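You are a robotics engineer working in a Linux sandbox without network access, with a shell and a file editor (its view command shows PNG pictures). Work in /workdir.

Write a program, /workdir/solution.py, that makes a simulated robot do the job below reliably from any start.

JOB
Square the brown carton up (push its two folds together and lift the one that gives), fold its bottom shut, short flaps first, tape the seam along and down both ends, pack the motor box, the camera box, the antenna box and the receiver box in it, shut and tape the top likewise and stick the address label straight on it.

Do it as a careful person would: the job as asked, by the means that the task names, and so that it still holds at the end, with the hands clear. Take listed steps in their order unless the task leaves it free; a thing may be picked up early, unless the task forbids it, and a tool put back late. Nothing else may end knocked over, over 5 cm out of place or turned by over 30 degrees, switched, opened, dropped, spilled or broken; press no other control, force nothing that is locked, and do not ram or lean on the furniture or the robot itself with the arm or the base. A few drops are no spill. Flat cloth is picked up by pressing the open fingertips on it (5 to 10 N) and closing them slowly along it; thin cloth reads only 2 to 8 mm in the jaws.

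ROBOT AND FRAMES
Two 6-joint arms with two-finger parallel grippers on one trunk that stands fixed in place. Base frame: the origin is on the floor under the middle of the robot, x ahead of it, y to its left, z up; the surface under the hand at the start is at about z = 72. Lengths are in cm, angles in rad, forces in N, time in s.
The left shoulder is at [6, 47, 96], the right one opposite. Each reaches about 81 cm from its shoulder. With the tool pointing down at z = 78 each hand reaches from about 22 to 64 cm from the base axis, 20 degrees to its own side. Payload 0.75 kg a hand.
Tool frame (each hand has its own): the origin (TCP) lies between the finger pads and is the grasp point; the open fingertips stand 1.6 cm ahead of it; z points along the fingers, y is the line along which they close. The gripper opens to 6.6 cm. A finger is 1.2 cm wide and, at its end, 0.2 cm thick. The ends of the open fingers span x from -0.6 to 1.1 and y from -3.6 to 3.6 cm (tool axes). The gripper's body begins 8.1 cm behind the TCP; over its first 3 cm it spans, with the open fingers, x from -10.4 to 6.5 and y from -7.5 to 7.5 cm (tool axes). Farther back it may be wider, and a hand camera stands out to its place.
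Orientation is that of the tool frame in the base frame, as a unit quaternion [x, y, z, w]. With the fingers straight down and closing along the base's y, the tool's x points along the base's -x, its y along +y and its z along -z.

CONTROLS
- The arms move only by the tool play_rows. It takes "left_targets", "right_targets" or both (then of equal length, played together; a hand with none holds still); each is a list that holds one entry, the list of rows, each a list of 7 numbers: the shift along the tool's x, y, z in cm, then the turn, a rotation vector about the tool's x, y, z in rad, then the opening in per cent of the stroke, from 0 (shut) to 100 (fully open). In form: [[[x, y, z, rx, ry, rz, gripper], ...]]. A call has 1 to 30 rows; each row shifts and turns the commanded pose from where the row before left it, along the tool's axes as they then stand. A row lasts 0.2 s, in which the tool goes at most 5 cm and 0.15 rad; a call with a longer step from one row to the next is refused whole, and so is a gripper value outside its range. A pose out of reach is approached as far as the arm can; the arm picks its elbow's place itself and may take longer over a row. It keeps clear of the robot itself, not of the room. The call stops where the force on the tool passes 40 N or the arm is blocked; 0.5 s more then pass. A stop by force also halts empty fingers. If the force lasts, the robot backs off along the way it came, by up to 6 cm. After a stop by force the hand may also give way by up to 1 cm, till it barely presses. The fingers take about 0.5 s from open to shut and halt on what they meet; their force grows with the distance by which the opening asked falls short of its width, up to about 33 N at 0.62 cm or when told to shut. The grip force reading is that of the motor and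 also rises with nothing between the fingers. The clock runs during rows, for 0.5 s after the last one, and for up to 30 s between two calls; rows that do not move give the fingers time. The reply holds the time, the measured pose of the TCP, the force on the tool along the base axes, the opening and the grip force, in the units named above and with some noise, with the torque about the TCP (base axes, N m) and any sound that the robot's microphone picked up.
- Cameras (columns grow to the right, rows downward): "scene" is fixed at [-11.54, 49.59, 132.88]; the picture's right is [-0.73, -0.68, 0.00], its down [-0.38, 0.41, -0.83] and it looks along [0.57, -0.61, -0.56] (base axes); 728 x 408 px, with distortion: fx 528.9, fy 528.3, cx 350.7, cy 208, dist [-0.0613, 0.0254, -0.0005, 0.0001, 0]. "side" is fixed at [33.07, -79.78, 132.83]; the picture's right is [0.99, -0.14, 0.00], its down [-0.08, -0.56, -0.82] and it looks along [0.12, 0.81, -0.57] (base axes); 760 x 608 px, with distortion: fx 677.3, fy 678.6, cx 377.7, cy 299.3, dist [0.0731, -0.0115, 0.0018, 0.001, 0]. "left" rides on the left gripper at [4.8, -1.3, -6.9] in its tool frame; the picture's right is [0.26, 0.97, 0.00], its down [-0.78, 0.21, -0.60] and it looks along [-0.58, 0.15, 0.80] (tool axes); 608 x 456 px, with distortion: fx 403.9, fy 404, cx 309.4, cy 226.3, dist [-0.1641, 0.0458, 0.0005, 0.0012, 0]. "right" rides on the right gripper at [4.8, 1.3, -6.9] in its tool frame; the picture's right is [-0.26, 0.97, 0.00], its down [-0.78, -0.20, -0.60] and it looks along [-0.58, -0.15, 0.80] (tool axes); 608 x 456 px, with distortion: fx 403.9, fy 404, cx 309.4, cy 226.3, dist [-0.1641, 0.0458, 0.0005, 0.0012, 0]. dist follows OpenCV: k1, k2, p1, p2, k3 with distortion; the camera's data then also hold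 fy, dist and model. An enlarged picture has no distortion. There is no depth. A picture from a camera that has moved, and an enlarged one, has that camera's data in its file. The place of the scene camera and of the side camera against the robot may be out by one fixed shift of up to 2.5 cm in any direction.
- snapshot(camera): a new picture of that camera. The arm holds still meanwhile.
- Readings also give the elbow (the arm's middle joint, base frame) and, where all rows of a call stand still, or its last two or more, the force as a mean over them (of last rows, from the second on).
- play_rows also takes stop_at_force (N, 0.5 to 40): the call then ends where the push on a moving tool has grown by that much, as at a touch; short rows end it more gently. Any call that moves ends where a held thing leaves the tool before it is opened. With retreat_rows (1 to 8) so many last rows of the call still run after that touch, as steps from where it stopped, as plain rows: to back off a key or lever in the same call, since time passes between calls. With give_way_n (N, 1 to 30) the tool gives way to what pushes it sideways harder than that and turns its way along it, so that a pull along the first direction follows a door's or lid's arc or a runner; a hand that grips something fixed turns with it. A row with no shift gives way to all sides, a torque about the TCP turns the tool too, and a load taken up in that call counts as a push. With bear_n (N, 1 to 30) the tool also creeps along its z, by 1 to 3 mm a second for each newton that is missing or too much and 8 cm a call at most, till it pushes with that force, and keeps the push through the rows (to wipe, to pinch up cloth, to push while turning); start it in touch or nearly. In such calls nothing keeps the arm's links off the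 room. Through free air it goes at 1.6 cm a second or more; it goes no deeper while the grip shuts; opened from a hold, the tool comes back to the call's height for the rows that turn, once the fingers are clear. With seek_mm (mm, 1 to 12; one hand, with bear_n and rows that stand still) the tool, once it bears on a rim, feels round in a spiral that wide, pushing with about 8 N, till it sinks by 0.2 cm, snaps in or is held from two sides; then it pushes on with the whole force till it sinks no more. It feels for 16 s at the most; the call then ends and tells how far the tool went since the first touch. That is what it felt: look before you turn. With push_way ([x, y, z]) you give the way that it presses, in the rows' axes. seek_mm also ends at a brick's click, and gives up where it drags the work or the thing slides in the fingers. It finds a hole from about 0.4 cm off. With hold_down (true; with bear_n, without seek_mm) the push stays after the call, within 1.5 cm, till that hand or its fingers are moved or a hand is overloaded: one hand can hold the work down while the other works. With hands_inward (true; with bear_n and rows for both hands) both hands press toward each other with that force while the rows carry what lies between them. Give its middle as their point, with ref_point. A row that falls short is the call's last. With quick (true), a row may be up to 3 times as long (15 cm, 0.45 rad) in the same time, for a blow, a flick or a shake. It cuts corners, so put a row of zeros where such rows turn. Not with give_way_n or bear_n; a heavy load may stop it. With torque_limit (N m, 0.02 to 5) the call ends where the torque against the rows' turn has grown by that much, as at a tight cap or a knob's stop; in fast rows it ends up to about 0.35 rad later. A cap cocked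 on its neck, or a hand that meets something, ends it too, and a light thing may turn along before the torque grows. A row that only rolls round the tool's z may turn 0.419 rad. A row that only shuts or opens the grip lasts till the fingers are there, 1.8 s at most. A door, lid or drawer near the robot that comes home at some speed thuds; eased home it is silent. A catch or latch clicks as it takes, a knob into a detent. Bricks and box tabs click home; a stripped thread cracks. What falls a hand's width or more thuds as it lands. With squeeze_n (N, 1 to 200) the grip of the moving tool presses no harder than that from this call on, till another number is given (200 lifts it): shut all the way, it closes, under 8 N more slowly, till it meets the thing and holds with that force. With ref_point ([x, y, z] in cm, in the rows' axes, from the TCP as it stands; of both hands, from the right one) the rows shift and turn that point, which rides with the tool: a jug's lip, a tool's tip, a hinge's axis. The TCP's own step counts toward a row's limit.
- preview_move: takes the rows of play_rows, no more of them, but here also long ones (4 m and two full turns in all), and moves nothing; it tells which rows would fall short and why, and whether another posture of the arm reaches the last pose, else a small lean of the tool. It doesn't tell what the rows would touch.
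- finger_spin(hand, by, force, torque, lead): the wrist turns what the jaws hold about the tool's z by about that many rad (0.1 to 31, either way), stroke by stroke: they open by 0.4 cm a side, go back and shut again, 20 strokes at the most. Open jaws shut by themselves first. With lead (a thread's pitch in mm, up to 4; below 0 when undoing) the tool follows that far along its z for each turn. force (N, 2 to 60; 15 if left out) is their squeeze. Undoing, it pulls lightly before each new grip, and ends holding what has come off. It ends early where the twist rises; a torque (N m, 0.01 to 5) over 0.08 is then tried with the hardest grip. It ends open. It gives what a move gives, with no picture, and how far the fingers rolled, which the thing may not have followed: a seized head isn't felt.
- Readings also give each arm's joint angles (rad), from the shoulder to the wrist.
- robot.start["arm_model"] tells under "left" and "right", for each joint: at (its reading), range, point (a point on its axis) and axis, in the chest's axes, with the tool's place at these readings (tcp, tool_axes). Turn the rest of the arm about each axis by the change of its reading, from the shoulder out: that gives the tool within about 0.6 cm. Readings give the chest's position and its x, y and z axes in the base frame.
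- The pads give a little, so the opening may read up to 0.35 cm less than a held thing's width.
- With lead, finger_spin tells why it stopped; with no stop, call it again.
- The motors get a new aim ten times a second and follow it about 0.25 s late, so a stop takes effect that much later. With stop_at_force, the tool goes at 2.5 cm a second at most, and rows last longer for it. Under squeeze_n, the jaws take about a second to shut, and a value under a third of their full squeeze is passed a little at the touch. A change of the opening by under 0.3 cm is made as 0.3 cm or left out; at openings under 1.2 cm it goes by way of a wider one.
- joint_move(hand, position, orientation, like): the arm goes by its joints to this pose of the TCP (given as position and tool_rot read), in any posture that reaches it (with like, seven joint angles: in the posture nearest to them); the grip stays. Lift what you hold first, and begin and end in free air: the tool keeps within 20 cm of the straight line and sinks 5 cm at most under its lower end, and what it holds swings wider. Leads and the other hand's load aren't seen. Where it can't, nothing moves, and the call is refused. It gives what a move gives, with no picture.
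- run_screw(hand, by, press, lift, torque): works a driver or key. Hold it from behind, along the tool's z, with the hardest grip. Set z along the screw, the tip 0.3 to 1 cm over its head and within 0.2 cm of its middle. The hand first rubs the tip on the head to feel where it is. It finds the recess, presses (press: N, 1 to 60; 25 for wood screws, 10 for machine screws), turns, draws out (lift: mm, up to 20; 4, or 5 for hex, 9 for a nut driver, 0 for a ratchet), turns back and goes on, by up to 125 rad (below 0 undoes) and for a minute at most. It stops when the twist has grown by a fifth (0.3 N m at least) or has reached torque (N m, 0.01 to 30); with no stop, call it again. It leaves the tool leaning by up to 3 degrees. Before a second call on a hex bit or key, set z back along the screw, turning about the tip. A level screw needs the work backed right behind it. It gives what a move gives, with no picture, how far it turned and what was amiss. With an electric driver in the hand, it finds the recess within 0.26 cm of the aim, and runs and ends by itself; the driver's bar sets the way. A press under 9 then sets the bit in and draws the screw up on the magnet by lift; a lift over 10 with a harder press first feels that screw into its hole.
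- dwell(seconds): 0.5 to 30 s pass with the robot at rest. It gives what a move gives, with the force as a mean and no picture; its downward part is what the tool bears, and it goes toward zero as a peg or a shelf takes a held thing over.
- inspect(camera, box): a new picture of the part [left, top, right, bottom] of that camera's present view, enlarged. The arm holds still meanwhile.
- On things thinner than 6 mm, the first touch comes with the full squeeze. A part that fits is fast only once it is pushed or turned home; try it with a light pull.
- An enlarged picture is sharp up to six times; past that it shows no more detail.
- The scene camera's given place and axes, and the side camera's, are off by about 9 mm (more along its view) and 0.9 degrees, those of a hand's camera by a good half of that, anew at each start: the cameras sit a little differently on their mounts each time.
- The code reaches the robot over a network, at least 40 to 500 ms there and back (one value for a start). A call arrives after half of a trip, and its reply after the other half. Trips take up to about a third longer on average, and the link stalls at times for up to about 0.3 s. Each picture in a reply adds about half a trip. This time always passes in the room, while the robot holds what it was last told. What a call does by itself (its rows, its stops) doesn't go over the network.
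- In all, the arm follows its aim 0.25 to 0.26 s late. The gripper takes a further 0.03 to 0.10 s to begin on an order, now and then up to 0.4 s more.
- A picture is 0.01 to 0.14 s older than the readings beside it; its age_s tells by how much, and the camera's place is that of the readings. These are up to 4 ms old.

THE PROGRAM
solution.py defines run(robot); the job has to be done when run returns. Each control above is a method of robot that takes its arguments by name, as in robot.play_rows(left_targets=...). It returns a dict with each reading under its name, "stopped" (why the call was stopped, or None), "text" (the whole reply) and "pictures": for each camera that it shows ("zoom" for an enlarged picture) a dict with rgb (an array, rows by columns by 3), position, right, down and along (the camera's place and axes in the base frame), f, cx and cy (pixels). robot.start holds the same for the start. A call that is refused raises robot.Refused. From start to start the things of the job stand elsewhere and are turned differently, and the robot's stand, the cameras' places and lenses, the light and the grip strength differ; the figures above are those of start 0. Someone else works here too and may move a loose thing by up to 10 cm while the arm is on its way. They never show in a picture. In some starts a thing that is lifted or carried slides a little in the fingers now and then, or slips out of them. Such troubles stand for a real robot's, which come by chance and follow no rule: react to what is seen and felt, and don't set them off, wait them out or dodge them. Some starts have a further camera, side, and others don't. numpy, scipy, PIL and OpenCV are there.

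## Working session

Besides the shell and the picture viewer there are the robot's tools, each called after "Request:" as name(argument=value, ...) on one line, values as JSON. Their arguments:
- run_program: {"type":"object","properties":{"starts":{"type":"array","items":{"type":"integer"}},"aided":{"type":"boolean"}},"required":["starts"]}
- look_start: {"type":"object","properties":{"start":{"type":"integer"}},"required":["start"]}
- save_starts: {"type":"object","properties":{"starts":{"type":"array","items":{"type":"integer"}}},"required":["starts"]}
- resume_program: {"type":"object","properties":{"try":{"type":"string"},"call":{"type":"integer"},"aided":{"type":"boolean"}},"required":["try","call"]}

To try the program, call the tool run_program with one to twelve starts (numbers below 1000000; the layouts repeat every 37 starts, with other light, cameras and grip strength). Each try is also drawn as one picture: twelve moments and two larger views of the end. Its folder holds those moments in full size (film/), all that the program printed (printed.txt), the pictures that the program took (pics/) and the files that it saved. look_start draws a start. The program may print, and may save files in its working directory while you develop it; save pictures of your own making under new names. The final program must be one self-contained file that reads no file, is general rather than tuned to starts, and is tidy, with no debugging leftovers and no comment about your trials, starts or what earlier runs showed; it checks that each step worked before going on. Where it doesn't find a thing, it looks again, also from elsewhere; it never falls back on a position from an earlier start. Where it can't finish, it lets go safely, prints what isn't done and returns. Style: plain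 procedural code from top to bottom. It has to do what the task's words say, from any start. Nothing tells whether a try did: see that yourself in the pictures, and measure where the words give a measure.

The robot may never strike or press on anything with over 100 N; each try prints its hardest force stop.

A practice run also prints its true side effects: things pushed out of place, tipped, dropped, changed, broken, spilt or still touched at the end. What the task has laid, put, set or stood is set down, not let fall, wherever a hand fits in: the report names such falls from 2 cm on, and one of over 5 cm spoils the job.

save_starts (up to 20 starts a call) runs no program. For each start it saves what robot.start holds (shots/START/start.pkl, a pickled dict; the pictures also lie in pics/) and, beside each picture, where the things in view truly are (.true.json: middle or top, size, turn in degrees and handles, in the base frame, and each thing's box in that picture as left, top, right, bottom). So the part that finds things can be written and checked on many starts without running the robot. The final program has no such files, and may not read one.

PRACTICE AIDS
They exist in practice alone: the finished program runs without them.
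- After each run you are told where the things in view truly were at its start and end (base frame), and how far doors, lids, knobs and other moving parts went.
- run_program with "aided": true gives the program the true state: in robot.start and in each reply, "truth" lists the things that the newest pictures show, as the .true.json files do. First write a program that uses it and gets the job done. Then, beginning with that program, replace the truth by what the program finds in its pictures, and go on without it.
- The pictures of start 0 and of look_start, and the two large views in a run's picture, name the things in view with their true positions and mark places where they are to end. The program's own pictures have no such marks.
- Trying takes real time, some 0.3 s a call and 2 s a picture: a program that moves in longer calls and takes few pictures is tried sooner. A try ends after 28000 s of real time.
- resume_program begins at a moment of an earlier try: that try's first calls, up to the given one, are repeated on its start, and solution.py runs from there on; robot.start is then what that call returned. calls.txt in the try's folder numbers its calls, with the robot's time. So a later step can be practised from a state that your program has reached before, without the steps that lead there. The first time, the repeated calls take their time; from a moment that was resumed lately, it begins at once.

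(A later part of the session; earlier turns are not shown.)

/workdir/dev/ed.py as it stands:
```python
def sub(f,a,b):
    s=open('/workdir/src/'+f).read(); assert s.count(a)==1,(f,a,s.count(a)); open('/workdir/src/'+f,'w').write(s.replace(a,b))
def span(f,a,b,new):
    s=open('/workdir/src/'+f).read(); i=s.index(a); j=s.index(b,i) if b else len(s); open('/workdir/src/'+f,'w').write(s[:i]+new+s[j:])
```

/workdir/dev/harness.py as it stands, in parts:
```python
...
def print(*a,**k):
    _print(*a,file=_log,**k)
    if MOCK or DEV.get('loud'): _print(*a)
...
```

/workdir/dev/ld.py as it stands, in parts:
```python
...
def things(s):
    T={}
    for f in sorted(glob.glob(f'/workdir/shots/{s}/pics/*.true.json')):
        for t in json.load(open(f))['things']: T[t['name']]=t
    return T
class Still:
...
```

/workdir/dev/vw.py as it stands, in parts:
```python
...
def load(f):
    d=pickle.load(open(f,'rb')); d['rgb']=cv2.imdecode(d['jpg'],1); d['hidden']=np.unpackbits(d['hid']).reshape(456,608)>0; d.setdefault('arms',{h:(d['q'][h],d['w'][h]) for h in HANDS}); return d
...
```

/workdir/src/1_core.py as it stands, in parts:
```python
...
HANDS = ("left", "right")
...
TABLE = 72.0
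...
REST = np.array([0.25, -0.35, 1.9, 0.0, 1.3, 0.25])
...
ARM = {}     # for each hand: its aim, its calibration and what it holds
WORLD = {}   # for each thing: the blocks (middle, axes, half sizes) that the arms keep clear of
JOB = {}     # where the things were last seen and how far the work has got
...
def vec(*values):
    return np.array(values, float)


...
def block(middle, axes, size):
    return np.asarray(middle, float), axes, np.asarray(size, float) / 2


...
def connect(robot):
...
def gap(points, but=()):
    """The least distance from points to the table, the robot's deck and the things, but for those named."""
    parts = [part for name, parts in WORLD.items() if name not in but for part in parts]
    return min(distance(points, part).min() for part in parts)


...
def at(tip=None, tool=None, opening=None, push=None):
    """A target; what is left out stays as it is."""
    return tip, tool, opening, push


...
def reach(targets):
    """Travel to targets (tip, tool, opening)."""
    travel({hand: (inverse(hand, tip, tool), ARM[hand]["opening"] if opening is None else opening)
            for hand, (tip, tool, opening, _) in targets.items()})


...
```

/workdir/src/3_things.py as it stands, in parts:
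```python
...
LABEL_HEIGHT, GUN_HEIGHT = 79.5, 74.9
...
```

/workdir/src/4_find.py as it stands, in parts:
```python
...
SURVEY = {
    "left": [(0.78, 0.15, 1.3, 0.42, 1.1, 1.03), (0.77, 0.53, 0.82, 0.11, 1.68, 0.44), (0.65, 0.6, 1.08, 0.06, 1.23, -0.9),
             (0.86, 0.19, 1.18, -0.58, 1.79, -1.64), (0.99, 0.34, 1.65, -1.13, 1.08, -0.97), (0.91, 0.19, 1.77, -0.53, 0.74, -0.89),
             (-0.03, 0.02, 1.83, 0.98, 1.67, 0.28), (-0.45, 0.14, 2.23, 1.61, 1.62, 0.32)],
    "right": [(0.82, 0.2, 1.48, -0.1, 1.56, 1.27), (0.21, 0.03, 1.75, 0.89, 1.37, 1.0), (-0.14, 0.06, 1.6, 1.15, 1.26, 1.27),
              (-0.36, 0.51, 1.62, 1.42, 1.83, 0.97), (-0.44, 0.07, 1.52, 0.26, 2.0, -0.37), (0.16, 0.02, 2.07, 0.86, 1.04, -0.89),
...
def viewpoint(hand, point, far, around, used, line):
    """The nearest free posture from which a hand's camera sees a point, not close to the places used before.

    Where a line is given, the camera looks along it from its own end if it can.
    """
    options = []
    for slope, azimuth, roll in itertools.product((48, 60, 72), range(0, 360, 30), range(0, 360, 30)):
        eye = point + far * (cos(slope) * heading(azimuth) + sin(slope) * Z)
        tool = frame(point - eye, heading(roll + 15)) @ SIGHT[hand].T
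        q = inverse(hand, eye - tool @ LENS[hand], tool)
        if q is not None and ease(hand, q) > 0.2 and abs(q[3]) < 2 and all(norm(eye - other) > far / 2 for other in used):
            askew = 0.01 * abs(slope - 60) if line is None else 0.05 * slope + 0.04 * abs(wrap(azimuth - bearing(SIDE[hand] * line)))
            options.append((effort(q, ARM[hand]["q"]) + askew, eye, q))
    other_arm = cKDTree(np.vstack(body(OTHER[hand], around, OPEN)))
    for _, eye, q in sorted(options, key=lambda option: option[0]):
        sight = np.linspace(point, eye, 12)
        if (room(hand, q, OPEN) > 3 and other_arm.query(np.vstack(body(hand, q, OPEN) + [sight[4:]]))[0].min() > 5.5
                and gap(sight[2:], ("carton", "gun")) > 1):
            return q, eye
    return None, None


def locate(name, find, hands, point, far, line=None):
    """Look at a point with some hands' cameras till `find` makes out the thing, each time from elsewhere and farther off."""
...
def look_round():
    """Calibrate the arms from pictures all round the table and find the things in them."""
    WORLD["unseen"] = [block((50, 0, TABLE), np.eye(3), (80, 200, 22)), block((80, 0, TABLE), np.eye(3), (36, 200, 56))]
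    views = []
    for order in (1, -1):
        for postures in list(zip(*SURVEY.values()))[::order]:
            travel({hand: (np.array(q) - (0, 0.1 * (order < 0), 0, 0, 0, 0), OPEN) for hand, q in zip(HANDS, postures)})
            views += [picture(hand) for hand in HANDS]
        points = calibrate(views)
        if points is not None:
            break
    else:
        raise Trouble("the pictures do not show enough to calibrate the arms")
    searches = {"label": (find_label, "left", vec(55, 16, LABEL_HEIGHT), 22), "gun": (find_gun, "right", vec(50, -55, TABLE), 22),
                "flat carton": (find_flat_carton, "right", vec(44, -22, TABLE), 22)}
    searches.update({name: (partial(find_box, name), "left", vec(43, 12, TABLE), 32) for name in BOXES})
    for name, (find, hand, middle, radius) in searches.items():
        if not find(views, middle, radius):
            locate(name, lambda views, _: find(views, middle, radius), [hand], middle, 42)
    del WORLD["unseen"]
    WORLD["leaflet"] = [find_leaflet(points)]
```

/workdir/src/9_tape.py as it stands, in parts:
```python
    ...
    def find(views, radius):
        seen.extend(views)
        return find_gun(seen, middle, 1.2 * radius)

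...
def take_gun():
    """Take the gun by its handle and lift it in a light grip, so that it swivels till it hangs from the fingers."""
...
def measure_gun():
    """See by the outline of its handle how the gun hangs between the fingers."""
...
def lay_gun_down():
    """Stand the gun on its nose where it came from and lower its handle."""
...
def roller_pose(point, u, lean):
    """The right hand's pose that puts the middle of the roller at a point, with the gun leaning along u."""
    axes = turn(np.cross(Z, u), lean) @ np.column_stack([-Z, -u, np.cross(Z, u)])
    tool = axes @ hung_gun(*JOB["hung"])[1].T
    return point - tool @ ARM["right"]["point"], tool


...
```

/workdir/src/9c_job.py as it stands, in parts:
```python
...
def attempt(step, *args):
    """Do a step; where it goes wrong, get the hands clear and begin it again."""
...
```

View /workdir/dev/o.png

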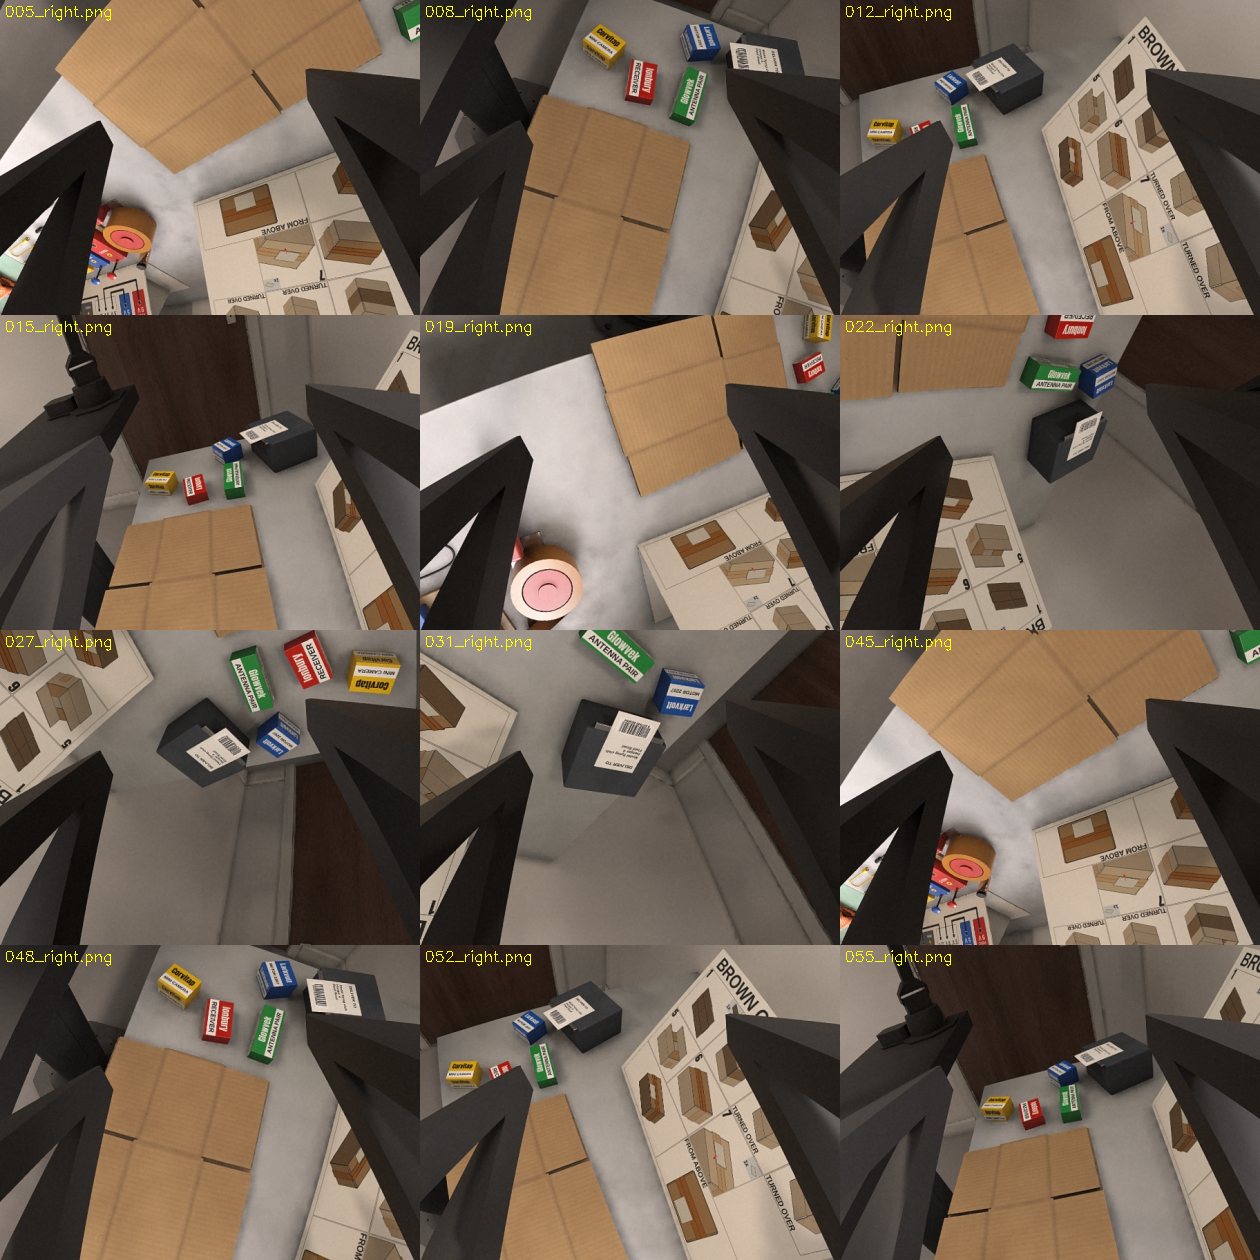

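```bash
cd /workdir; cat src/9c_job.py; sed -n 28,46p runs/149_start1020/calls.txt | cut -c1-120; grep -n "def room" -A28 src/1_core.py; grep -n "def gap" -A12 src/1_core.py;  grep -n "def travel" -A45 src/1_core.py
```

```text
# ---------------------------------------------------------------- the job

def back_off(hand):
    """Take a hand a little way out of where it is, by the first straight move that is in reach."""
    tip, tool = aim(hand)
    for way in (unit(Z - tool[:, 2]), Z, -tool[:, 2], unit(shoulder(hand) + 20 * Z - tip)):
        if straight(hand, ARM[hand]["q"], [(tip, tool, 0, NONE), (tip + 10 * way, tool, 0, NONE)], [6]):
            return go(hand, tip + 10 * way, speed=1.5)


def note_loss(hand):
    """Where a thing has left a hand, expect it below that hand."""
    name, (tip, tool) = ARM[hand]["holds"][0], pose(hand)
    x, y, _ = tip + tool @ ARM[hand]["load"].mean(0)
    JOB[name], JOB[name + " slipped"] = (vec(x, y, DECK if x < DECK_FRONT else TABLE), 0), True
    ARM[hand].update(load=None, holds=None, point=NONE)


def let_go():
    """Take the pressure off, back both hands away and put down what they hold."""
    for hand in HANDS:
        if ARM[hand]["holds"] and width(hand) < 1.5:
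            note_loss(hand)
    loose = {hand: at(opening=min(width(hand) + 2, OPEN) if ARM[hand]["load"] is None else None, push=NONE) for hand in HANDS}
    move(loose, loose, loose)
    for hand in HANDS:
        back_off(hand)
    for hand in HANDS:
        if ARM[hand]["holds"] == ("gun",):
            lay_gun_down()
        elif ARM[hand]["holds"]:
            put_on_deck(hand)


def attempt(step, *args):
    """Do a step; where it goes wrong, get the hands clear and begin it again."""
    for tries_left in (3, 2, 1, 0):
        try:
            return step(*args)
        except (Trouble, LINK["robot"].Refused) as trouble:
            print(f"{step.__name__.replace('_', ' ')}: {trouble}")
            if step is not let_go:
                attempt(let_go)
            if not tries_left:
                raise Trouble(trouble) from None


def make_room():
    attempt(look_round)
    JOB["gun home"] = JOB["gun"]
    while any(JOB[name][0][2] == TABLE for name in BOXES):
        attempt(park_box)


def put_carton_up():
    attempt(open_up)
    choose_bench(12.9, 67.3)
    attempt(stand_up)


def tape_seam():
    attempt(tape_half)
    swap_ends()
    attempt(tape_half)


def pack_boxes():
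    attempt(turn_over)
    for name in PACKING:
        attempt(pack_box, name)


def run(robot):
    connect(robot)
    shut = partial(attempt, fold_flaps)
    steps = [("finding the things", make_room), ("squaring the carton up", put_carton_up), ("folding its bottom shut", shut),
             ("taping the bottom", tape_seam), ("packing the boxes", pack_boxes), ("shutting the top", shut),
             ("taping the top", tape_seam), ("sticking the label on", partial(attempt, stick_label))]
    try:
        while steps:
            steps[0][1]()
            del steps[0]
        attempt(travel, {hand: (REST, OPEN) for hand in HANDS})
    except Trouble as trouble:
        print(f"Stopped, because {trouble}. Not done: {', '.join(name for name, _ in steps) or 'going to rest'}.")
28 59.7 s play_rows
29 61.3 s play_rows
30 62.6 s play_rows
31 63.9 s play_rows
32 65.1 s play_rows
33 67.1 s play_rows
34 69.1 s play_rows
35 72.3 s play_rows
36 72.4 s snapshot
37 72.5 s snapshot
38 75.4 s play_rows
39 75.5 s snapshot
40 75.6 s snapshot
41 78.5 s play_rows
42 78.6 s snapshot
43 78.7 s snapshot
44 81.8 s play_rows
45 81.9 s snapshot
46 82.0 s snapshot
257:def room(hand, q, opening, but=()):
258-    return gap(np.vstack(body(hand, q, opening)), but)
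259-
260-
261-def above(tip, tool, rise):
262-    """A pose on the way out from a pose: half upward, half backward."""
263-    return tip + rise * unit(Z - tool[:, 2]), tool
264-
265-
266-def clearance(hand, poses, opening, but):
267-    """The least room that a hand has in some poses; far below zero where it cannot take one of them."""
268-    qs = [inverse(hand, tip, tool) for tip, tool in poses]
269-    if any(q is None or ease(hand, q) < 0.06 for q in qs) or np.abs(np.diff(qs, axis=0)).max(initial=0) > 1:
270-        return -99.0
271-    if min(part[:, 2].min() for part in body(hand, qs[0], opening)[2:]) < TABLE + 0.7:
272-        return -99.0
273-    return min(room(hand, q, opening, (*but, "table")) for q in qs)
274-
275-
276-def apart(qs, openings):
277-    left, right = (np.vstack(body(hand, qs[hand], openings[hand])) for hand in HANDS)
278-    return min(cKDTree(left).query(right, distance_upper_bound=9)[0].min(), 9)
279-
280-
281-def between(hand, q0, q1, step=4.4, swing=0.13):
282-    """Postures on the way from q0 to q1, with no more than one row between any two."""
283-    count = 1
284-    while True:
285-        qs = [q0 + (q1 - q0) * k / count for k in range(count + 1)]
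251:def gap(points, but=()):
252-    """The least distance from points to the table, the robot's deck and the things, but for those named."""
253-    parts = [part for name, parts in WORLD.items() if name not in but for part in parts]
254-    return min(distance(points, part).min() for part in parts)
255-
256-
257-def room(hand, q, opening, but=()):
258-    return gap(np.vstack(body(hand, q, opening)), but)
259-
260-
261-def above(tip, tool, rise):
262-    """A pose on the way out from a pose: half upward, half backward."""
263-    return tip + rise * unit(Z - tool[:, 2]), tool
451:def travel(goals):
452-    """Bring hands through free air to postures; goals maps a hand to (joint angles, opening)."""
453-    if any(q is None for q, _ in goals.values()):
454-        raise Trouble("a pose is out of reach")
455-    now = {hand: (ARM[hand]["q"], ARM[hand]["opening"]) for hand in HANDS}
456-    plans = []
457-    if len(goals) == 2:
458-        ways = {hand: route(hand, *goals[hand]) for hand in HANDS}
459-        if all(ways.values()):
460-            need = min([3.5] + [apart(*({hand: end[hand][i] for hand in HANDS} for i in (0, 1))) - 0.5 for end in (now, goals)])
461-            openings = {hand: goals[hand][1] for hand in HANDS}
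462-            steps = range(max(len(way) for way in ways.values()))
463-            if all(apart({hand: way[min(k, len(way) - 1)] for hand, way in ways.items()}, openings) >= need for k in steps):
464-                plans = [ways]
465-    for order in itertools.permutations(goals):
466-        if not plans:
467-            places = dict(now)
468-            for hand in order:
469-                plans.append({hand: route(hand, *goals[hand], places[OTHER[hand]])})
470-                places[hand] = goals[hand]
471-            plans = plans if all(way for plan in plans for way in plan.values()) else []
472-    if not plans:
473-        raise Trouble("no free way for the arms")
474-    for ways in plans:
475-        tracks = {}
476-        for hand, way in ways.items():
477-            ARM[hand]["trim"] = np.zeros(6)
478-            before = way[-2] if len(way) > 1 else ARM[hand]["q"]
479-            tracks[hand] = [(q, goals[hand][1], NONE) for q in way[:-1] + [0.3 * before + 0.7 * way[-1], way[-1]]]
480-        play(tracks, most=18)
481-        for hand in ways:
482-            if norm(pose(hand)[0] - aim(hand)[0]) > 4:
483-                anchor(hand)
484-                raise Trouble(f"the {hand} hand did not get where it was sent")
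485-            if ARM[hand]["load"] is None:
486-                learn(hand)
487-
488-
489-def reach(targets):
490-    """Travel to targets (tip, tool, opening)."""
491-    travel({hand: (inverse(hand, tip, tool), ARM[hand]["opening"] if opening is None else opening)
492-            for hand, (tip, tool, opening, _) in targets.items()})
493-
494-
495-def settle(*hands, within=0.2):
496-    """In free air, trim the commands till the hands stand where they are meant to."""
```

```bash
cd /workdir; grep -n "def connect" -A40 src/1_core.py | head -70; ls dev/*.py | wc -l; grep -l "connect(" dev/t4*.py dev/t3*.py | head; ls shots | head -50 | tr '\n' ' '
```

```text
209:def connect(robot):
210-    LINK.update(robot=robot, reply=robot.start)
211-    WORLD["table"] = [block((0, 0, TABLE - 20), np.eye(3), (400, 400, 40))]
212-    WORLD["deck"] = [block((DECK_FRONT - 25, 0, DECK - 10), np.eye(3), (50, 130, 20))]
213-    for hand in HANDS:
214-        ARM[hand] = dict(offset=np.zeros(6), mount=np.zeros(6), bias=np.zeros(6), friction=FRICTION.copy(), trails=[],
215-                         opening=min(width(hand), OPEN), load=None, holds=None, point=NONE)
216-        anchor(hand)
217-
218-
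219-def anchor(hand):
220-    """After a stop the robot takes the measured pose for its aim; follow suit."""
221-    ARM[hand].update(sent=read_pose(hand), q=joints(hand), way=np.zeros(6), trim=np.zeros(6), push=NONE)
222-
223-
224-# ---------------------------------------------------------------- keeping clear
225-
226-def hand_shape(hand, opening):
227-    """The convex parts of a hand as points in the tool's axes, from the fingertips."""
228-    fingers = [np.array([(x * min(0.55 + 0.33 * d, 2.9), s * (opening / 2 + y), -d)
229-                         for d in np.arange(0, 9.4, 0.77) for x in (-1, 0, 1) for y in (0.05 * d, min(0.2 + 0.4 * d, 2.55))])
230-               for s in (-1, 1)]
231-    lens = 1.3 * SIDE[hand]
232-    return fingers + [skin((-2, -7.5, -11.9), (2, 7.5, -9.3), 1.6), skin((3.5, lens - 1.2, -10.6), (6.5, lens + 1.2, -8.9)),
233-                      skin((-12, -2.3, -15.6), (-6.5, 2.3, -10.9), 1.9), skin((-4.3, -3, -23), (2, 3, -11), 2.5)]
234-
235-
236-SHAPES = {}
237-LIMB = skin((-2.5, -2.8, -3), (2.5, 2.8, 30), 3)
238-
239-
240-def body(hand, q, opening):
241-    """The convex parts of an arm, with what it holds, as points in the base frame."""
242-    key = hand, round(opening * 4) / 4
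243-    if key not in SHAPES:
244-        SHAPES[key] = hand_shape(*key)
245-    tip, tool, points, axes = chain(hand, q)
246-    load = ARM[hand]["load"]
247-    parts = [tip + part @ tool.T for part in SHAPES[key]] + [points[2] + LIMB @ frame(points[3] - points[2], axes[1]).T]
248-    return parts if load is None else parts + [tip + load @ tool.T]
249-
133
0 1 10 11 12 13 14 15 16 17 18 19 2 20 21 22 23 24 25 26 27 28 29 3 30 31 32 33 34 35 36 4 5 6 7 8 9 
```

Request:
save_starts(starts=[1020])

```text
shots/1020: start.pkl, pics/000_scene.true.json, pics/000_right.true.json, pics/000_left.true.json, pics/000_side.true.json
```

```bash
cd /workdir; cat > dev/t50.py <<'P'
r=pickle.load(open('/workdir/shots/1020/start.pkl','rb')); connect(Still(r))
print(things(1020).get('red tape gun'))
G=np.array([things(s)['red tape gun']['centre']+[things(s)['red tape gun']['yaw']] for s in range(37) if 'red tape gun' in things(s)]); print(len(G),G.min(0),G.max(0))
WORLD["unseen"] = [block((50, 0, TABLE), np.eye(3), (80, 200, 22)), block((80, 0, TABLE), np.eye(3), (36, 200, 56))]
for h in HANDS: ARM[h]['q']=np.array(SURVEY[h][-1])
for name,hand,mid in (('label','left',vec(55,16,LABEL_HEIGHT)),('gun','right',vec(50,-55,TABLE)),('carton','right',vec(44,-22,TABLE)),('box','left',vec(43,12,TABLE))):
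    used=[]
    for far in (36,42,48,56,62):
        t=time.time(); q,eye=viewpoint(hand,mid,far,REST,used,None)
        print(name,far,eye,'%.1f'%(time.time()-t))
        if q is not None: used.append(eye)
P
dev/ex t50.py; grep -n "^REST" src/*.py
```

```text
None
src/1_core.py:31:REST = np.array([0.25, -0.35, 1.9, 0.0, 1.3, 0.25])Traceback (most recent call last):
  File "<string>", line 3, in <module>
    exec(compile(open('t50.py').read().replace('from ld import *',''),'t50.py','exec'))
    ~~~~^^^^^^^^^^^^^^^^^^^^^^^^^^^^^^^^^^^^^^^^^^^^^^^^^^^^^^^^^^^^^^^^^^^^^^^^^^^^^^^
  File "t50.py", line 3, in <module>
    G=np.array([things(s)['red tape gun']['centre']+[things(s)['red tape gun']['yaw']] for s in range(37) if 'red tape gun' in things(s)]); print(len(G),G.min(0),G.max(0))
                                                                                                                                                         ~~~~~^^^
    return umr_minimum(a, axis, None, out, keepdims, initial, where)
ValueError: zero-size array to reduction operation minimum which has no identity
```

```bash
cd /workdir; sed -i '2,3d' dev/t50.py; cat >> dev/t50.py <<'P'
G={}
for f in glob.glob('/workdir/runs/1[23]*_start*/ck_park_box1.pkl'):
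    s=int(f.split('start')[1].split('/')[0])%37
    c=pickle.load(open(f,'rb')); g=c['JOB']['gun']; G[s]=[*g[0][:2],g[1]]
print(len(G)); print({k:np.round(v).astype(int).tolist() for k,v in sorted(G.items())})
P
dev/ex t50.py
```

```text
label 36 [ 42.96  36.86 106.25] 0.1
label 42 [ 34.    16.   115.87] 0.1
label 48 None 0.1
label 56 None 0.1
label 62 None 0.1
gun 36 None 0.5
gun 42 None 0.5
gun 48 None 0.4
gun 56 None 0.3
gun 62 None 0.2
carton 36 None 0.5
carton 42 None 0.5
carton 48 None 0.4
carton 56 None 0.3
carton 62 None 0.2
box 36 None 0.4
box 42 None 0.4
box 48 None 0.4
box 56 None 0.3
box 62 None 0.2
32
{0: [50, -50, -5], 3: [41, -55, 18], 6: [48, -43, 7], 7: [48, -51, 18], 8: [55, -58, -6], 10: [43, -53, 5], 11: [41, -61, 10], 12: [44, -50, -6], 13: [47, -48, 15], 14: [47, -46, 17], 15: [46, -43, -14], 16: [53, -55, 5], 17: [55, -40, -6], 18: [44, -43, 4], 19: [45, -49, 6], 20: [42, -52, -16], 21: [53, -67, -1], 22: [42, -40, -19], 23: [43, -46, 29], 24: [54, -45, -9], 25: [48, -63, 3], 26: [48, -62, -2], 27: [45, -56, 26], 28: [46, -49, 2], 29: [49, -48, 12], 30: [41, -60, -1], 31: [46, -51, 88], 32: [50, -60, 14], 33: [42, -56, -14], 34: [45, -46, 4], 35: [44, -42, 30], 36: [56, -56, 2]}
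```

```bash
cd /workdir; python3 - <<'P'
import sys; sys.path.insert(0,'dev')
from ed import *
sub('src/4_find.py','gap(sight[2:], ("carton", "gun")) > 1','gap(sight[2:], ("carton", "gun", "unseen")) > 1')
P
grep -n "unseen" src/*.py | cut -c1-150; sed -i '/^G={}/,$d' dev/t50.py; dev/ex t50.py; for f in runs/1[23]*_start31/log.txt runs/1[23]*_start68/log.txt; do echo $f; grep -m2 " gun " $f; done; dev/r - park_box1
```

```text
src/4_find.py:54:    WORLD["unseen"] = [block((50, 0, TABLE), np.eye(3), (80, 200, 22)), block((80, 0, TABLE), np.eye(3), (36, 200, 56))]
src/4_find.py:71:    del WORLD["unseen"]
label 36 [ 42.96  36.86 106.25] 0.1
label 42 [ 34.    16.   115.87] 0.1
label 48 None 0.1
label 56 None 0.1
label 62 None 0.1
gun 36 None 0.5
gun 42 None 0.5
gun 48 None 0.4
gun 56 None 0.3
gun 62 None 0.2
carton 36 None 0.5
carton 42 None 0.5
carton 48 None 0.4
carton 56 None 0.3
carton 62 None 0.2
box 36 None 0.4
box 42 None 0.4
box 48 None 0.4
box 56 None 0.3
box 62 None 0.2
runs/124_start31/log.txt
     32.7 gun err [-0.8  0.1] yaw 0.4 q=0.75 cpu 1.1 (old)
runs/135_start31/log.txt
     32.6 gun err [-1.   0.1] yaw 0.3 q=0.74 cpu 0.8 (old)
     430.1 gun err [-1.2 -0.1] yaw 0.3 q=0.78 cpu 0.3 (old)
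runs/136_start31/log.txt
     32.7 gun err [ 4.1 -3.8] yaw 102.2 q=0.32 cpu 3.4 (old)
     400.6 gun err [-0.7 -0.1] yaw 0.7 q=0.36 cpu 0.8 (old)
runs/137_start31/log.txt
     32.6 gun err [-0.9  0.1] yaw 0.0 q=0.77 cpu 0.9 (old)
     444.4 gun err [-0.9  0.2] yaw 0.2 q=0.81 cpu 0.3 (old)
runs/1[23]*_start68/log.txt
21:01:10Traceback (most recent call last):
  File "<stdin>", line 3, in <module>
  File "/workdir/dev/ed.py", line 2, in sub
    s=open('/workdir/src/'+f).read(); assert s.count(a)==1,(f,a,s.count(a)); open('/workdir/src/'+f,'w').write(s.replace(a,b))
      ~~~~^^^^^^^^^^^^^^^^^^^
FileNotFoundError: [Errno 2] No such file or directory: '/workdir/src/src/4_find.py'
grep: runs/1[23]*_start68/log.txt: No such file or directory
```

Request:
run_program(starts=[1020,58], aided=true)

```text
start 1020: the program ran to its end; ended at 278 s after 137 calls; force stops 0; side effects: none; picture: runs/151_start1020/film.png
truly, at the start (base frame, cm): brown carton middle [38.9, -20.4, 72.2], turned -91.0 degrees; motor box middle [49.1, 8.8, 74.0], turned -63.0 degrees; brown carton inside top [34.5, -20.3, 79.8], turned -91.0 degrees; camera box middle [33.3, 1.4, 73.8], turned -22.0 degrees; antenna box middle [49.3, -2.2, 73.4], turned 86.0 degrees; receiver box middle [41.0, -2.5, 73.2], turned -82.0 degrees; address label middle [57.7, 4.6, 79.5], turned -74.0 degrees; brown carton back top flap middle [47.6, -35.5, 73.1], turned to 0.0 degrees (shut 90.0, open 0.0); brown carton back wall middle [38.7, -35.4, 73.1], turned to 178.0 degrees (shut 90.0, open 0.0); brown carton front top flap middle [47.8, -20.5, 72.2], turned to 0.0 degrees (shut 90.0, open 0.0); brown carton left top flap middle [47.5, -17.0, 72.8], turned to 0.0 degrees (shut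 90.0, open 0.0); brown carton back bottom flap middle [29.8, -35.2, 73.1], turned to 0.0 degrees (shut 90.0, open 0.0); brown carton left wall middle [39.0, -16.9, 72.8], turned to 2.0 degrees (shut 90.0, open 0.0); carton leaflet middle [71.6, -30.0, 85.3], turned -97.0 degrees; brown carton front bottom flap middle [30.0, -20.2, 72.2], turned to 0.0 degrees (shut 90.0, open 0.0); brown carton left bottom flap middle [30.5, -16.7, 72.8], turned to 0.0 degrees (shut 90.0, open 0.0)
truly, at the end (base frame, cm): brown carton middle [38.9, -20.4, 72.2], turned -91.0 degrees; motor box middle [49.1, 8.8, 74.0], turned -63.0 degrees; brown carton inside top [34.5, -20.3, 79.8], turned -91.0 degrees; camera box middle [33.3, 1.4, 73.8], turned -22.0 degrees; antenna box middle [49.3, -2.2, 73.4], turned 86.0 degrees; receiver box middle [41.0, -2.5, 73.2], turned -82.0 degrees; address label middle [57.7, 4.6, 79.5], turned -74.0 degrees; brown carton left wall middle [39.0, -16.9, 72.8], turned to 2.0 degrees (shut 90.0, open 0.0); brown carton left top flap middle [47.5, -17.0, 72.8], turned to 0.0 degrees (shut 90.0, open 0.0); brown carton left bottom flap middle [30.5, -16.7, 72.8], turned to 0.0 degrees (shut 90.0, open 0.0); brown carton front top flap middle [47.8, -20.5, 72.2], turned to 0.0 degrees (shut 90.0, open 0.0); brown carton front bottom flap middle [30.0, -20.2, 72.2], turned to 0.0 degrees (shut 90.0, open 0.0); brown carton back wall middle [38.7, -35.4, 73.1], turned to 178.0 degrees (shut 90.0, open 0.0); brown carton back top flap middle [47.6, -35.5, 73.1], turned to 0.0 degrees (shut 90.0, open 0.0); brown carton back bottom flap middle [29.8, -35.2, 73.1], turned to 0.0 degrees (shut 90.0, open 0.0); carton leaflet middle [71.6, -30.0, 85.3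], turned -97.0 degrees
truly, parts that move: brown carton back top flap turns from 90 (shut) to 0 (open) degrees: 0 at the start, 0 to 0 on the way, 0 at the end; brown carton back wall turns from 90 (shut) to 0 (open) degrees: 178 at the start, 178 to 178 on the way, 178 at the end; brown carton front top flap turns from 90 (shut) to 0 (open) degrees: 0 at the start, 0 to 0 on the way, 0 at the end; brown carton left top flap turns from 90 (shut) to 0 (open) degrees: 0 at the start, 0 to 0 on the way, 0 at the end; brown carton back bottom flap turns from 90 (shut) to 0 (open) degrees: 0 at the start, 0 to 0 on the way, 0 at the end; brown carton left wall turns from 90 (shut) to 0 (open) degrees: 2 at the start, 2 to 2 on the way, 2 at the end; brown carton front bottom flap turns from 90 (shut) to 0 (open) degrees: 0 at the start, 0 to 0 on the way, 0 at the end; brown carton left bottom flap turns from 90 (shut) to 0 (open) degrees: 0 at the start, 0 to 0 on the way, 0 at the end
END look_round1 t 277.9 calls 137 real 296 
 look_round1@31 locate: the gun is not to be seen 
 look_round1@65 locate: the gun is not to be seen 
 look_round1@99 locate: the gun is not to be seen 
 look_round1@133 locate: the gun is not to be seen

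start 58: the program ran to its end; ended at 41 s after 25 calls; force stops 0; side effects: none; picture: runs/151_start58/film.png
truly, at the start (base frame, cm): brown carton middle [38.9, -20.4, 72.2], turned -91.0 degrees; motor box middle [49.1, 8.8, 74.0], turned -63.0 degrees; brown carton inside top [34.5, -20.3, 79.8], turned -91.0 degrees; camera box middle [33.3, 1.4, 73.8], turned -22.0 degrees; antenna box middle [49.3, -2.2, 73.4], turned 86.0 degrees; receiver box middle [41.0, -2.5, 73.2], turned -82.0 degrees; address label middle [57.7, 4.6, 79.5], turned -74.0 degrees; brown carton left wall middle [39.0, -16.9, 72.8], turned to 2.0 degrees (shut 90.0, open 0.0); brown carton left bottom flap middle [30.5, -16.7, 72.8], turned to 0.0 degrees (shut 90.0, open 0.0); brown carton front bottom flap middle [30.0, -20.2, 72.2], turned to 0.0 degrees (shut 90.0, open 0.0); brown carton back bottom flap middle [29.8, -35.2, 73.1], turned to 0.0 degrees (shut 90.0, open 0.0); brown carton back wall middle [38.7, -35.4, 73.1], turned to 178.0 degrees (shut 90.0, open 0.0); brown carton left top flap middle [47.5, -17.0, 72.8], turned to 0.0 degrees (shut 90.0, open 0.0); brown carton right bottom flap middle [30.2, -38.7, 72.4], turned to -0.0 degrees (shut 90.0, open 0.0); brown carton right wall middle [38.7, -38.9, 72.4], turned to 2.0 degrees (shut 90.0, open 0.0); label feeder middle [61.4, 5.6, 75.7], turned -74.0 degrees
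truly, at the end (base frame, cm): brown carton middle [38.9, -20.4, 72.2], turned -91.0 degrees; motor box middle [49.1, 8.8, 74.0], turned -63.0 degrees; brown carton inside top [34.5, -20.3, 79.8], turned -91.0 degrees; camera box middle [33.3, 1.4, 73.8], turned -22.0 degrees; antenna box middle [49.3, -2.2, 73.4], turned 86.0 degrees; receiver box middle [41.0, -2.5, 73.2], turned -82.0 degrees; address label middle [57.7, 4.6, 79.5], turned -74.0 degrees; brown carton left top flap middle [47.5, -17.0, 72.8], turned to 0.0 degrees (shut 90.0, open 0.0); brown carton left wall middle [39.0, -16.9, 72.8], turned to 2.0 degrees (shut 90.0, open 0.0); brown carton front top flap middle [47.8, -20.5, 72.2], turned to 0.0 degrees (shut 90.0, open 0.0); brown carton left bottom flap middle [30.5, -16.7, 72.8], turned to 0.0 degrees (shut 90.0, open 0.0); label feeder middle [61.4, 5.6, 75.7], turned -74.0 degrees; brown carton front bottom flap middle [30.0, -20.2, 72.2], turned to 0.0 degrees (shut 90.0, open 0.0); carton leaflet middle [71.6, -30.0, 85.3], turned -97.0 degrees; brown carton back top flap middle [47.6, -35.5, 73.1], turned to 0.0 degrees (shut 90.0, open 0.0); brown carton back wall middle [38.7, -35.4, 73.1], turned to 178.0 degrees (shut 90.0, open 0.0)
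truly, parts that move: brown carton left wall turns from 90 (shut) to 0 (open) degrees: 2 at the start, 2 to 2 on the way, 2 at the end; brown carton left bottom flap turns from 90 (shut) to 0 (open) degrees: 0 at the start, 0 to 0 on the way, 0 at the end; brown carton front bottom flap turns from 90 (shut) to 0 (open) degrees: 0 at the start, 0 to 0 on the way, 0 at the end; brown carton back bottom flap turns from 90 (shut) to 0 (open) degrees: 0 at the start, 0 to 0 on the way, 0 at the end; brown carton back wall turns from 90 (shut) to 0 (open) degrees: 178 at the start, 178 to 178 on the way, 178 at the end; brown carton left top flap turns from 90 (shut) to 0 (open) degrees: 0 at the start, 0 to 0 on the way, 0 at the end; brown carton right bottom flap turns from 90 (shut) to 0 (open) degrees: -0 at the start, -0 to -0 on the way, -0 at the end; brown carton right wall turns from 90 (shut) to 0 (open) degrees: 2 at the start, 2 to 2 on the way, 2 at the end
END look_round1 t 39.4 calls 25 real 54
```

```bash
cd /workdir; python3 - <<'P'
import sys; sys.path.insert(0,'dev')
from ed import *
sub('4_find.py','gap(sight[2:], ("carton", "gun")) > 1','gap(sight[2:], ("carton", "gun", "unseen")) > 1')
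P
dev/ex t50.py; grep " gun " runs/151_start*/log.txt; cat dev/t45.py | head -30; grep -l "find_gun" dev/t*.py
```

```text
label 36 [ 42.96  36.86 106.25] 0.1
label 42 [ 34.    16.   115.87] 0.1
label 48 None 0.1
label 56 None 0.1
label 62 None 0.1
gun 36 [ 50.   -37.   103.18] 0.1
gun 42 [ 50.   -67.98 111.94] 0.1
gun 48 [ 29.22 -43.   113.57] 0.1
gun 56 [ 17.55 -73.74 113.62] 0.1
gun 62 None 0.1
carton 36 [ 35.    -6.41 103.18] 0.1
carton 42 [ 50.49 -33.24 111.94] 0.1
carton 48 [ 20.   -22.   113.57] 0.1
carton 56 [ 25.26 -54.45 113.62] 0.1
carton 62 None 0.1
box 36 [ 43.    30.   103.18] 0.1
box 42 [ 18.66  26.05 103.21] 0.1
box 48 [ 30.15   4.58 117.65] 0.1
box 56 None 0.1
box 62 None 0.1
runs/151_start1020/log.txt:     32.1 find_gun gun NOT FOUND q=0.31
runs/151_start1020/log.txt:TROUBLE 65.7 call 31 look_round:1030 > locate:1009 the gun is not to be seen
runs/151_start1020/log.txt:look round: the gun is not to be seen
runs/151_start1020/log.txt:     101.2 find_gun gun NOT FOUND q=0.24
runs/151_start1020/log.txt:TROUBLE 132.2 call 65 look_round:1030 > locate:1009 the gun is not to be seen
runs/151_start1020/log.txt:look round: the gun is not to be seen
runs/151_start1020/log.txt:     167.7 find_gun gun NOT FOUND q=0.28
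runs/151_start1020/log.txt:TROUBLE 198.7 call 99 look_round:1030 > locate:1009 the gun is not to be seen
runs/151_start1020/log.txt:look round: the gun is not to be seen
runs/151_start1020/log.txt:     234.5 find_gun gun NOT FOUND q=0.25
runs/151_start1020/log.txt:TROUBLE 272.6 call 133 look_round:1030 > locate:1009 the gun is not to be seen
runs/151_start1020/log.txt:look round: the gun is not to be seen
runs/151_start1020/log.txt:Stopped, because the gun is not to be seen. Not done: finding the things, squaring the carton up, folding its bottom shut, taping the bottom, packing the boxes, shutting the top, taping the top, sticking the label on.
runs/151_start58/log.txt:     39.4 gun err [ 0.4 -0.7] yaw 10.0 q=0.58 cpu 1.0 (old)
exec(open('worlds.py').read())
W=worlds(); print(sorted(W))
c=W[10]; enter(c); WORLD['carton']=[block((41.5,-19,72.5),np.eye(3),(25,38,1))]
for k in('leaflet','feeder','label'): print(k,[(p[0],round(bearing(p[1][:,0])),p[2]*2) for p in WORLD[k]])
name='antenna box'; size=vec(*BOXES[name][1])
for mid in [(51.8,4.8),(57.2,5.4),(56.7,5.4),(57.7,5.6),(57.5,6)]:
    place=(vec(*mid,TABLE),-85); JOB[name]=place; WORLD[name]=placed(*place[0], place[1], [(Z * size[2] / 2, size)])
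    t=time.process_time(); g=best_grasp(name,place); t1=time.process_time(); p=best_push(name); print(mid,g[:2],round(t1-t,1),p[:2],p[3:],round(time.process_time()-t1,1))
(middle, yaw)=JOB[name]=(vec(57.2,5.4,TABLE),-85)
points = middle + skin(size * (-0.5, -0.5, 0), size * (0.5, 0.5, 1)) @ turn(Z, yaw).T
for d in range(0,360,30):
    way=heading(d); g=[gap(points + k * way, (name, "table", "carton")) for k in (0,2,4,6)]
    res=[]
    for hand, tilt, azimuth, roll in itertools.product(HANDS, (-25,-10, 0,10,25,38,48), (-50, -25, 0, 25, 50), (0, 90, -90)):
        lean = bearing(middle - shoulder(hand)) + azimuth
        tool = frame(heading(lean) * sin(tilt) - Z * cos(tilt), heading(lean + 90 + roll))
        start=middle + size[2] * Z - 0.6 * way
        poses = [above(start, tool, rise) for rise in (0, 3, 6)] + [(start + 4 * way, tool), (start + 7.5 * way, tool)]
        res.append((round(clearance(hand, poses, 0, (name, "carton")),2),hand,tilt,azimuth,roll))
    print(d,np.round(g,1),sorted(res)[::-1][:3])
dev/t29.py
dev/t40.py
```

```bash
cd /workdir; python3 - <<'P'
import sys; sys.path.insert(0,'dev')
from ed import *
sub('4_find.py','''            locate(name, lambda views, _: find(views, middle, radius), [hand], middle, 42)''','''            locate(name, lambda more, _: find(views + more, middle, radius) or find(more, middle, radius), [hand], middle, 36)''')
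sub('9c_job.py','''    attempt(look_round)
''','''    attempt(look_round)
    attempt(locate_gun)
''')
P
cat > dev/m10.py <<'P'
def main(robot):
    connect(robot); attempt(look_round); attempt(locate_gun); JOB["gun home"] = JOB["gun"]
    take_gun(); see('held')
    reach({"right": at(*roller_pose(vec(38,-34,88), -Y, 10))}); measure_gun(); lay_gun_down(); spy()
    _print(*[l[:100].rstrip()+'\n' for l in open('log.txt') if 'gun' in l or 'close' in l or 'hung' in l or 'held' in l])
P
dev/mk dev/m10.py
```

```text
21:07:09
```

Request:
run_program(starts=[1020], aided=true)

```text
start 1020: the program ran to its end; ended at 110 s after 53 calls; force stops 0; side effects: none; picture: runs/152_start1020/film.png
truly, at the start (base frame, cm): brown carton middle [38.9, -20.4, 72.2], turned -91.0 degrees; motor box middle [49.1, 8.8, 74.0], turned -63.0 degrees; brown carton inside top [34.5, -20.3, 79.8], turned -91.0 degrees; camera box middle [33.3, 1.4, 73.8], turned -22.0 degrees; antenna box middle [49.3, -2.2, 73.4], turned 86.0 degrees; receiver box middle [41.0, -2.5, 73.2], turned -82.0 degrees; address label middle [57.7, 4.6, 79.5], turned -74.0 degrees; brown carton back top flap middle [47.6, -35.5, 73.1], turned to 0.0 degrees (shut 90.0, open 0.0); brown carton back wall middle [38.7, -35.4, 73.1], turned to 178.0 degrees (shut 90.0, open 0.0); brown carton front top flap middle [47.8, -20.5, 72.2], turned to 0.0 degrees (shut 90.0, open 0.0); brown carton left top flap middle [47.5, -17.0, 72.8], turned to 0.0 degrees (shut 90.0, open 0.0); brown carton back bottom flap middle [29.8, -35.2, 73.1], turned to 0.0 degrees (shut 90.0, open 0.0); brown carton left wall middle [39.0, -16.9, 72.8], turned to 2.0 degrees (shut 90.0, open 0.0);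 carton leaflet middle [71.6, -30.0, 85.3], turned -97.0 degrees; brown carton front bottom flap middle [30.0, -20.2, 72.2], turned to 0.0 degrees (shut 90.0, open 0.0); brown carton left bottom flap middle [30.5, -16.7, 72.8], turned to 0.0 degrees (shut 90.0, open 0.0)
truly, at the end (base frame, cm): brown carton middle [38.9, -20.4, 72.2], turned -91.0 degrees; motor box middle [49.1, 8.8, 74.0], turned -63.0 degrees; brown carton inside top [34.5, -20.3, 79.8], turned -91.0 degrees; camera box middle [33.3, 1.4, 73.8], turned -22.0 degrees; antenna box middle [49.3, -2.2, 73.4], turned 86.0 degrees; receiver box middle [41.0, -2.5, 73.2], turned -82.0 degrees; address label middle [57.7, 4.6, 79.5], turned -74.0 degrees; red tape gun middle [52.6, -66.2, 74.9], turned -9.0 degrees; power lead middle [46.8, -84.2, 72.3]; power lead middle [40.0, -84.2, 72.3]; power lead middle [33.2, -84.2, 72.3]; power plug middle [45.1, -94.5, 72.6], turned -91.0 degrees; power plug middle [41.7, -94.5, 72.6], turned -88.0 degrees; power plug middle [48.5, -94.5, 72.6], turned -88.0 degrees; power plug middle [38.3, -94.5, 72.6], turned -91.0 degrees; power plug middle [34.9, -94.5, 72.6], turned -88.0 degrees
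truly, parts that move: brown carton back top flap turns from 90 (shut) to 0 (open) degrees: 0 at the start, 0 to 0 on the way, 0 at the end; brown carton back wall turns from 90 (shut) to 0 (open) degrees: 178 at the start, 178 to 178 on the way, 178 at the end; brown carton front top flap turns from 90 (shut) to 0 (open) degrees: 0 at the start, 0 to 0 on the way, 0 at the end; brown carton left top flap turns from 90 (shut) to 0 (open) degrees: 0 at the start, 0 to 0 on the way, 0 at the end; brown carton back bottom flap turns from 90 (shut) to 0 (open) degrees: 0 at the start, 0 to 0 on the way, 0 at the end; brown carton left wall turns from 90 (shut) to 0 (open) degrees: 2 at the start, 2 to 2 on the way, 2 at the end; brown carton front bottom flap turns from 90 (shut) to 0 (open) degrees: 0 at the start, 0 to 0 on the way, 0 at the end; brown carton left bottom flap turns from 90 (shut) to 0 (open) degrees: 0 at the start, 0 to 0 on the way, 0 at the end
     32.3 find_gun gun NOT FOUND q=0.33
      56.8 gun err [-0.1 -0.4] yaw 1.7 q=0.48 cpu 1.0
 CHECKPOINT locate_gun1 call 29 t=56.8 real=68
      67.5 gun err [-0.2  0. ] yaw -0.6 q=0.83 cpu 0.4
      69.2 gun err [-0.2 -0. ] yaw 0.1 q=0.83 cpu 0.3
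    close 0.26 7078 [-0.    0.21  0.  ] -0.19870611663673454
   held t=93.0 roller  swivel 5.6 (1.0) play -0.4 off model [ 1.5 -0.2  0.4] F [20. -9. -3.] w 2.18 g
    hung [4.35 0.83 0.6  0.93]

END locate_gun1 t 109.5 calls 53 real 107
```

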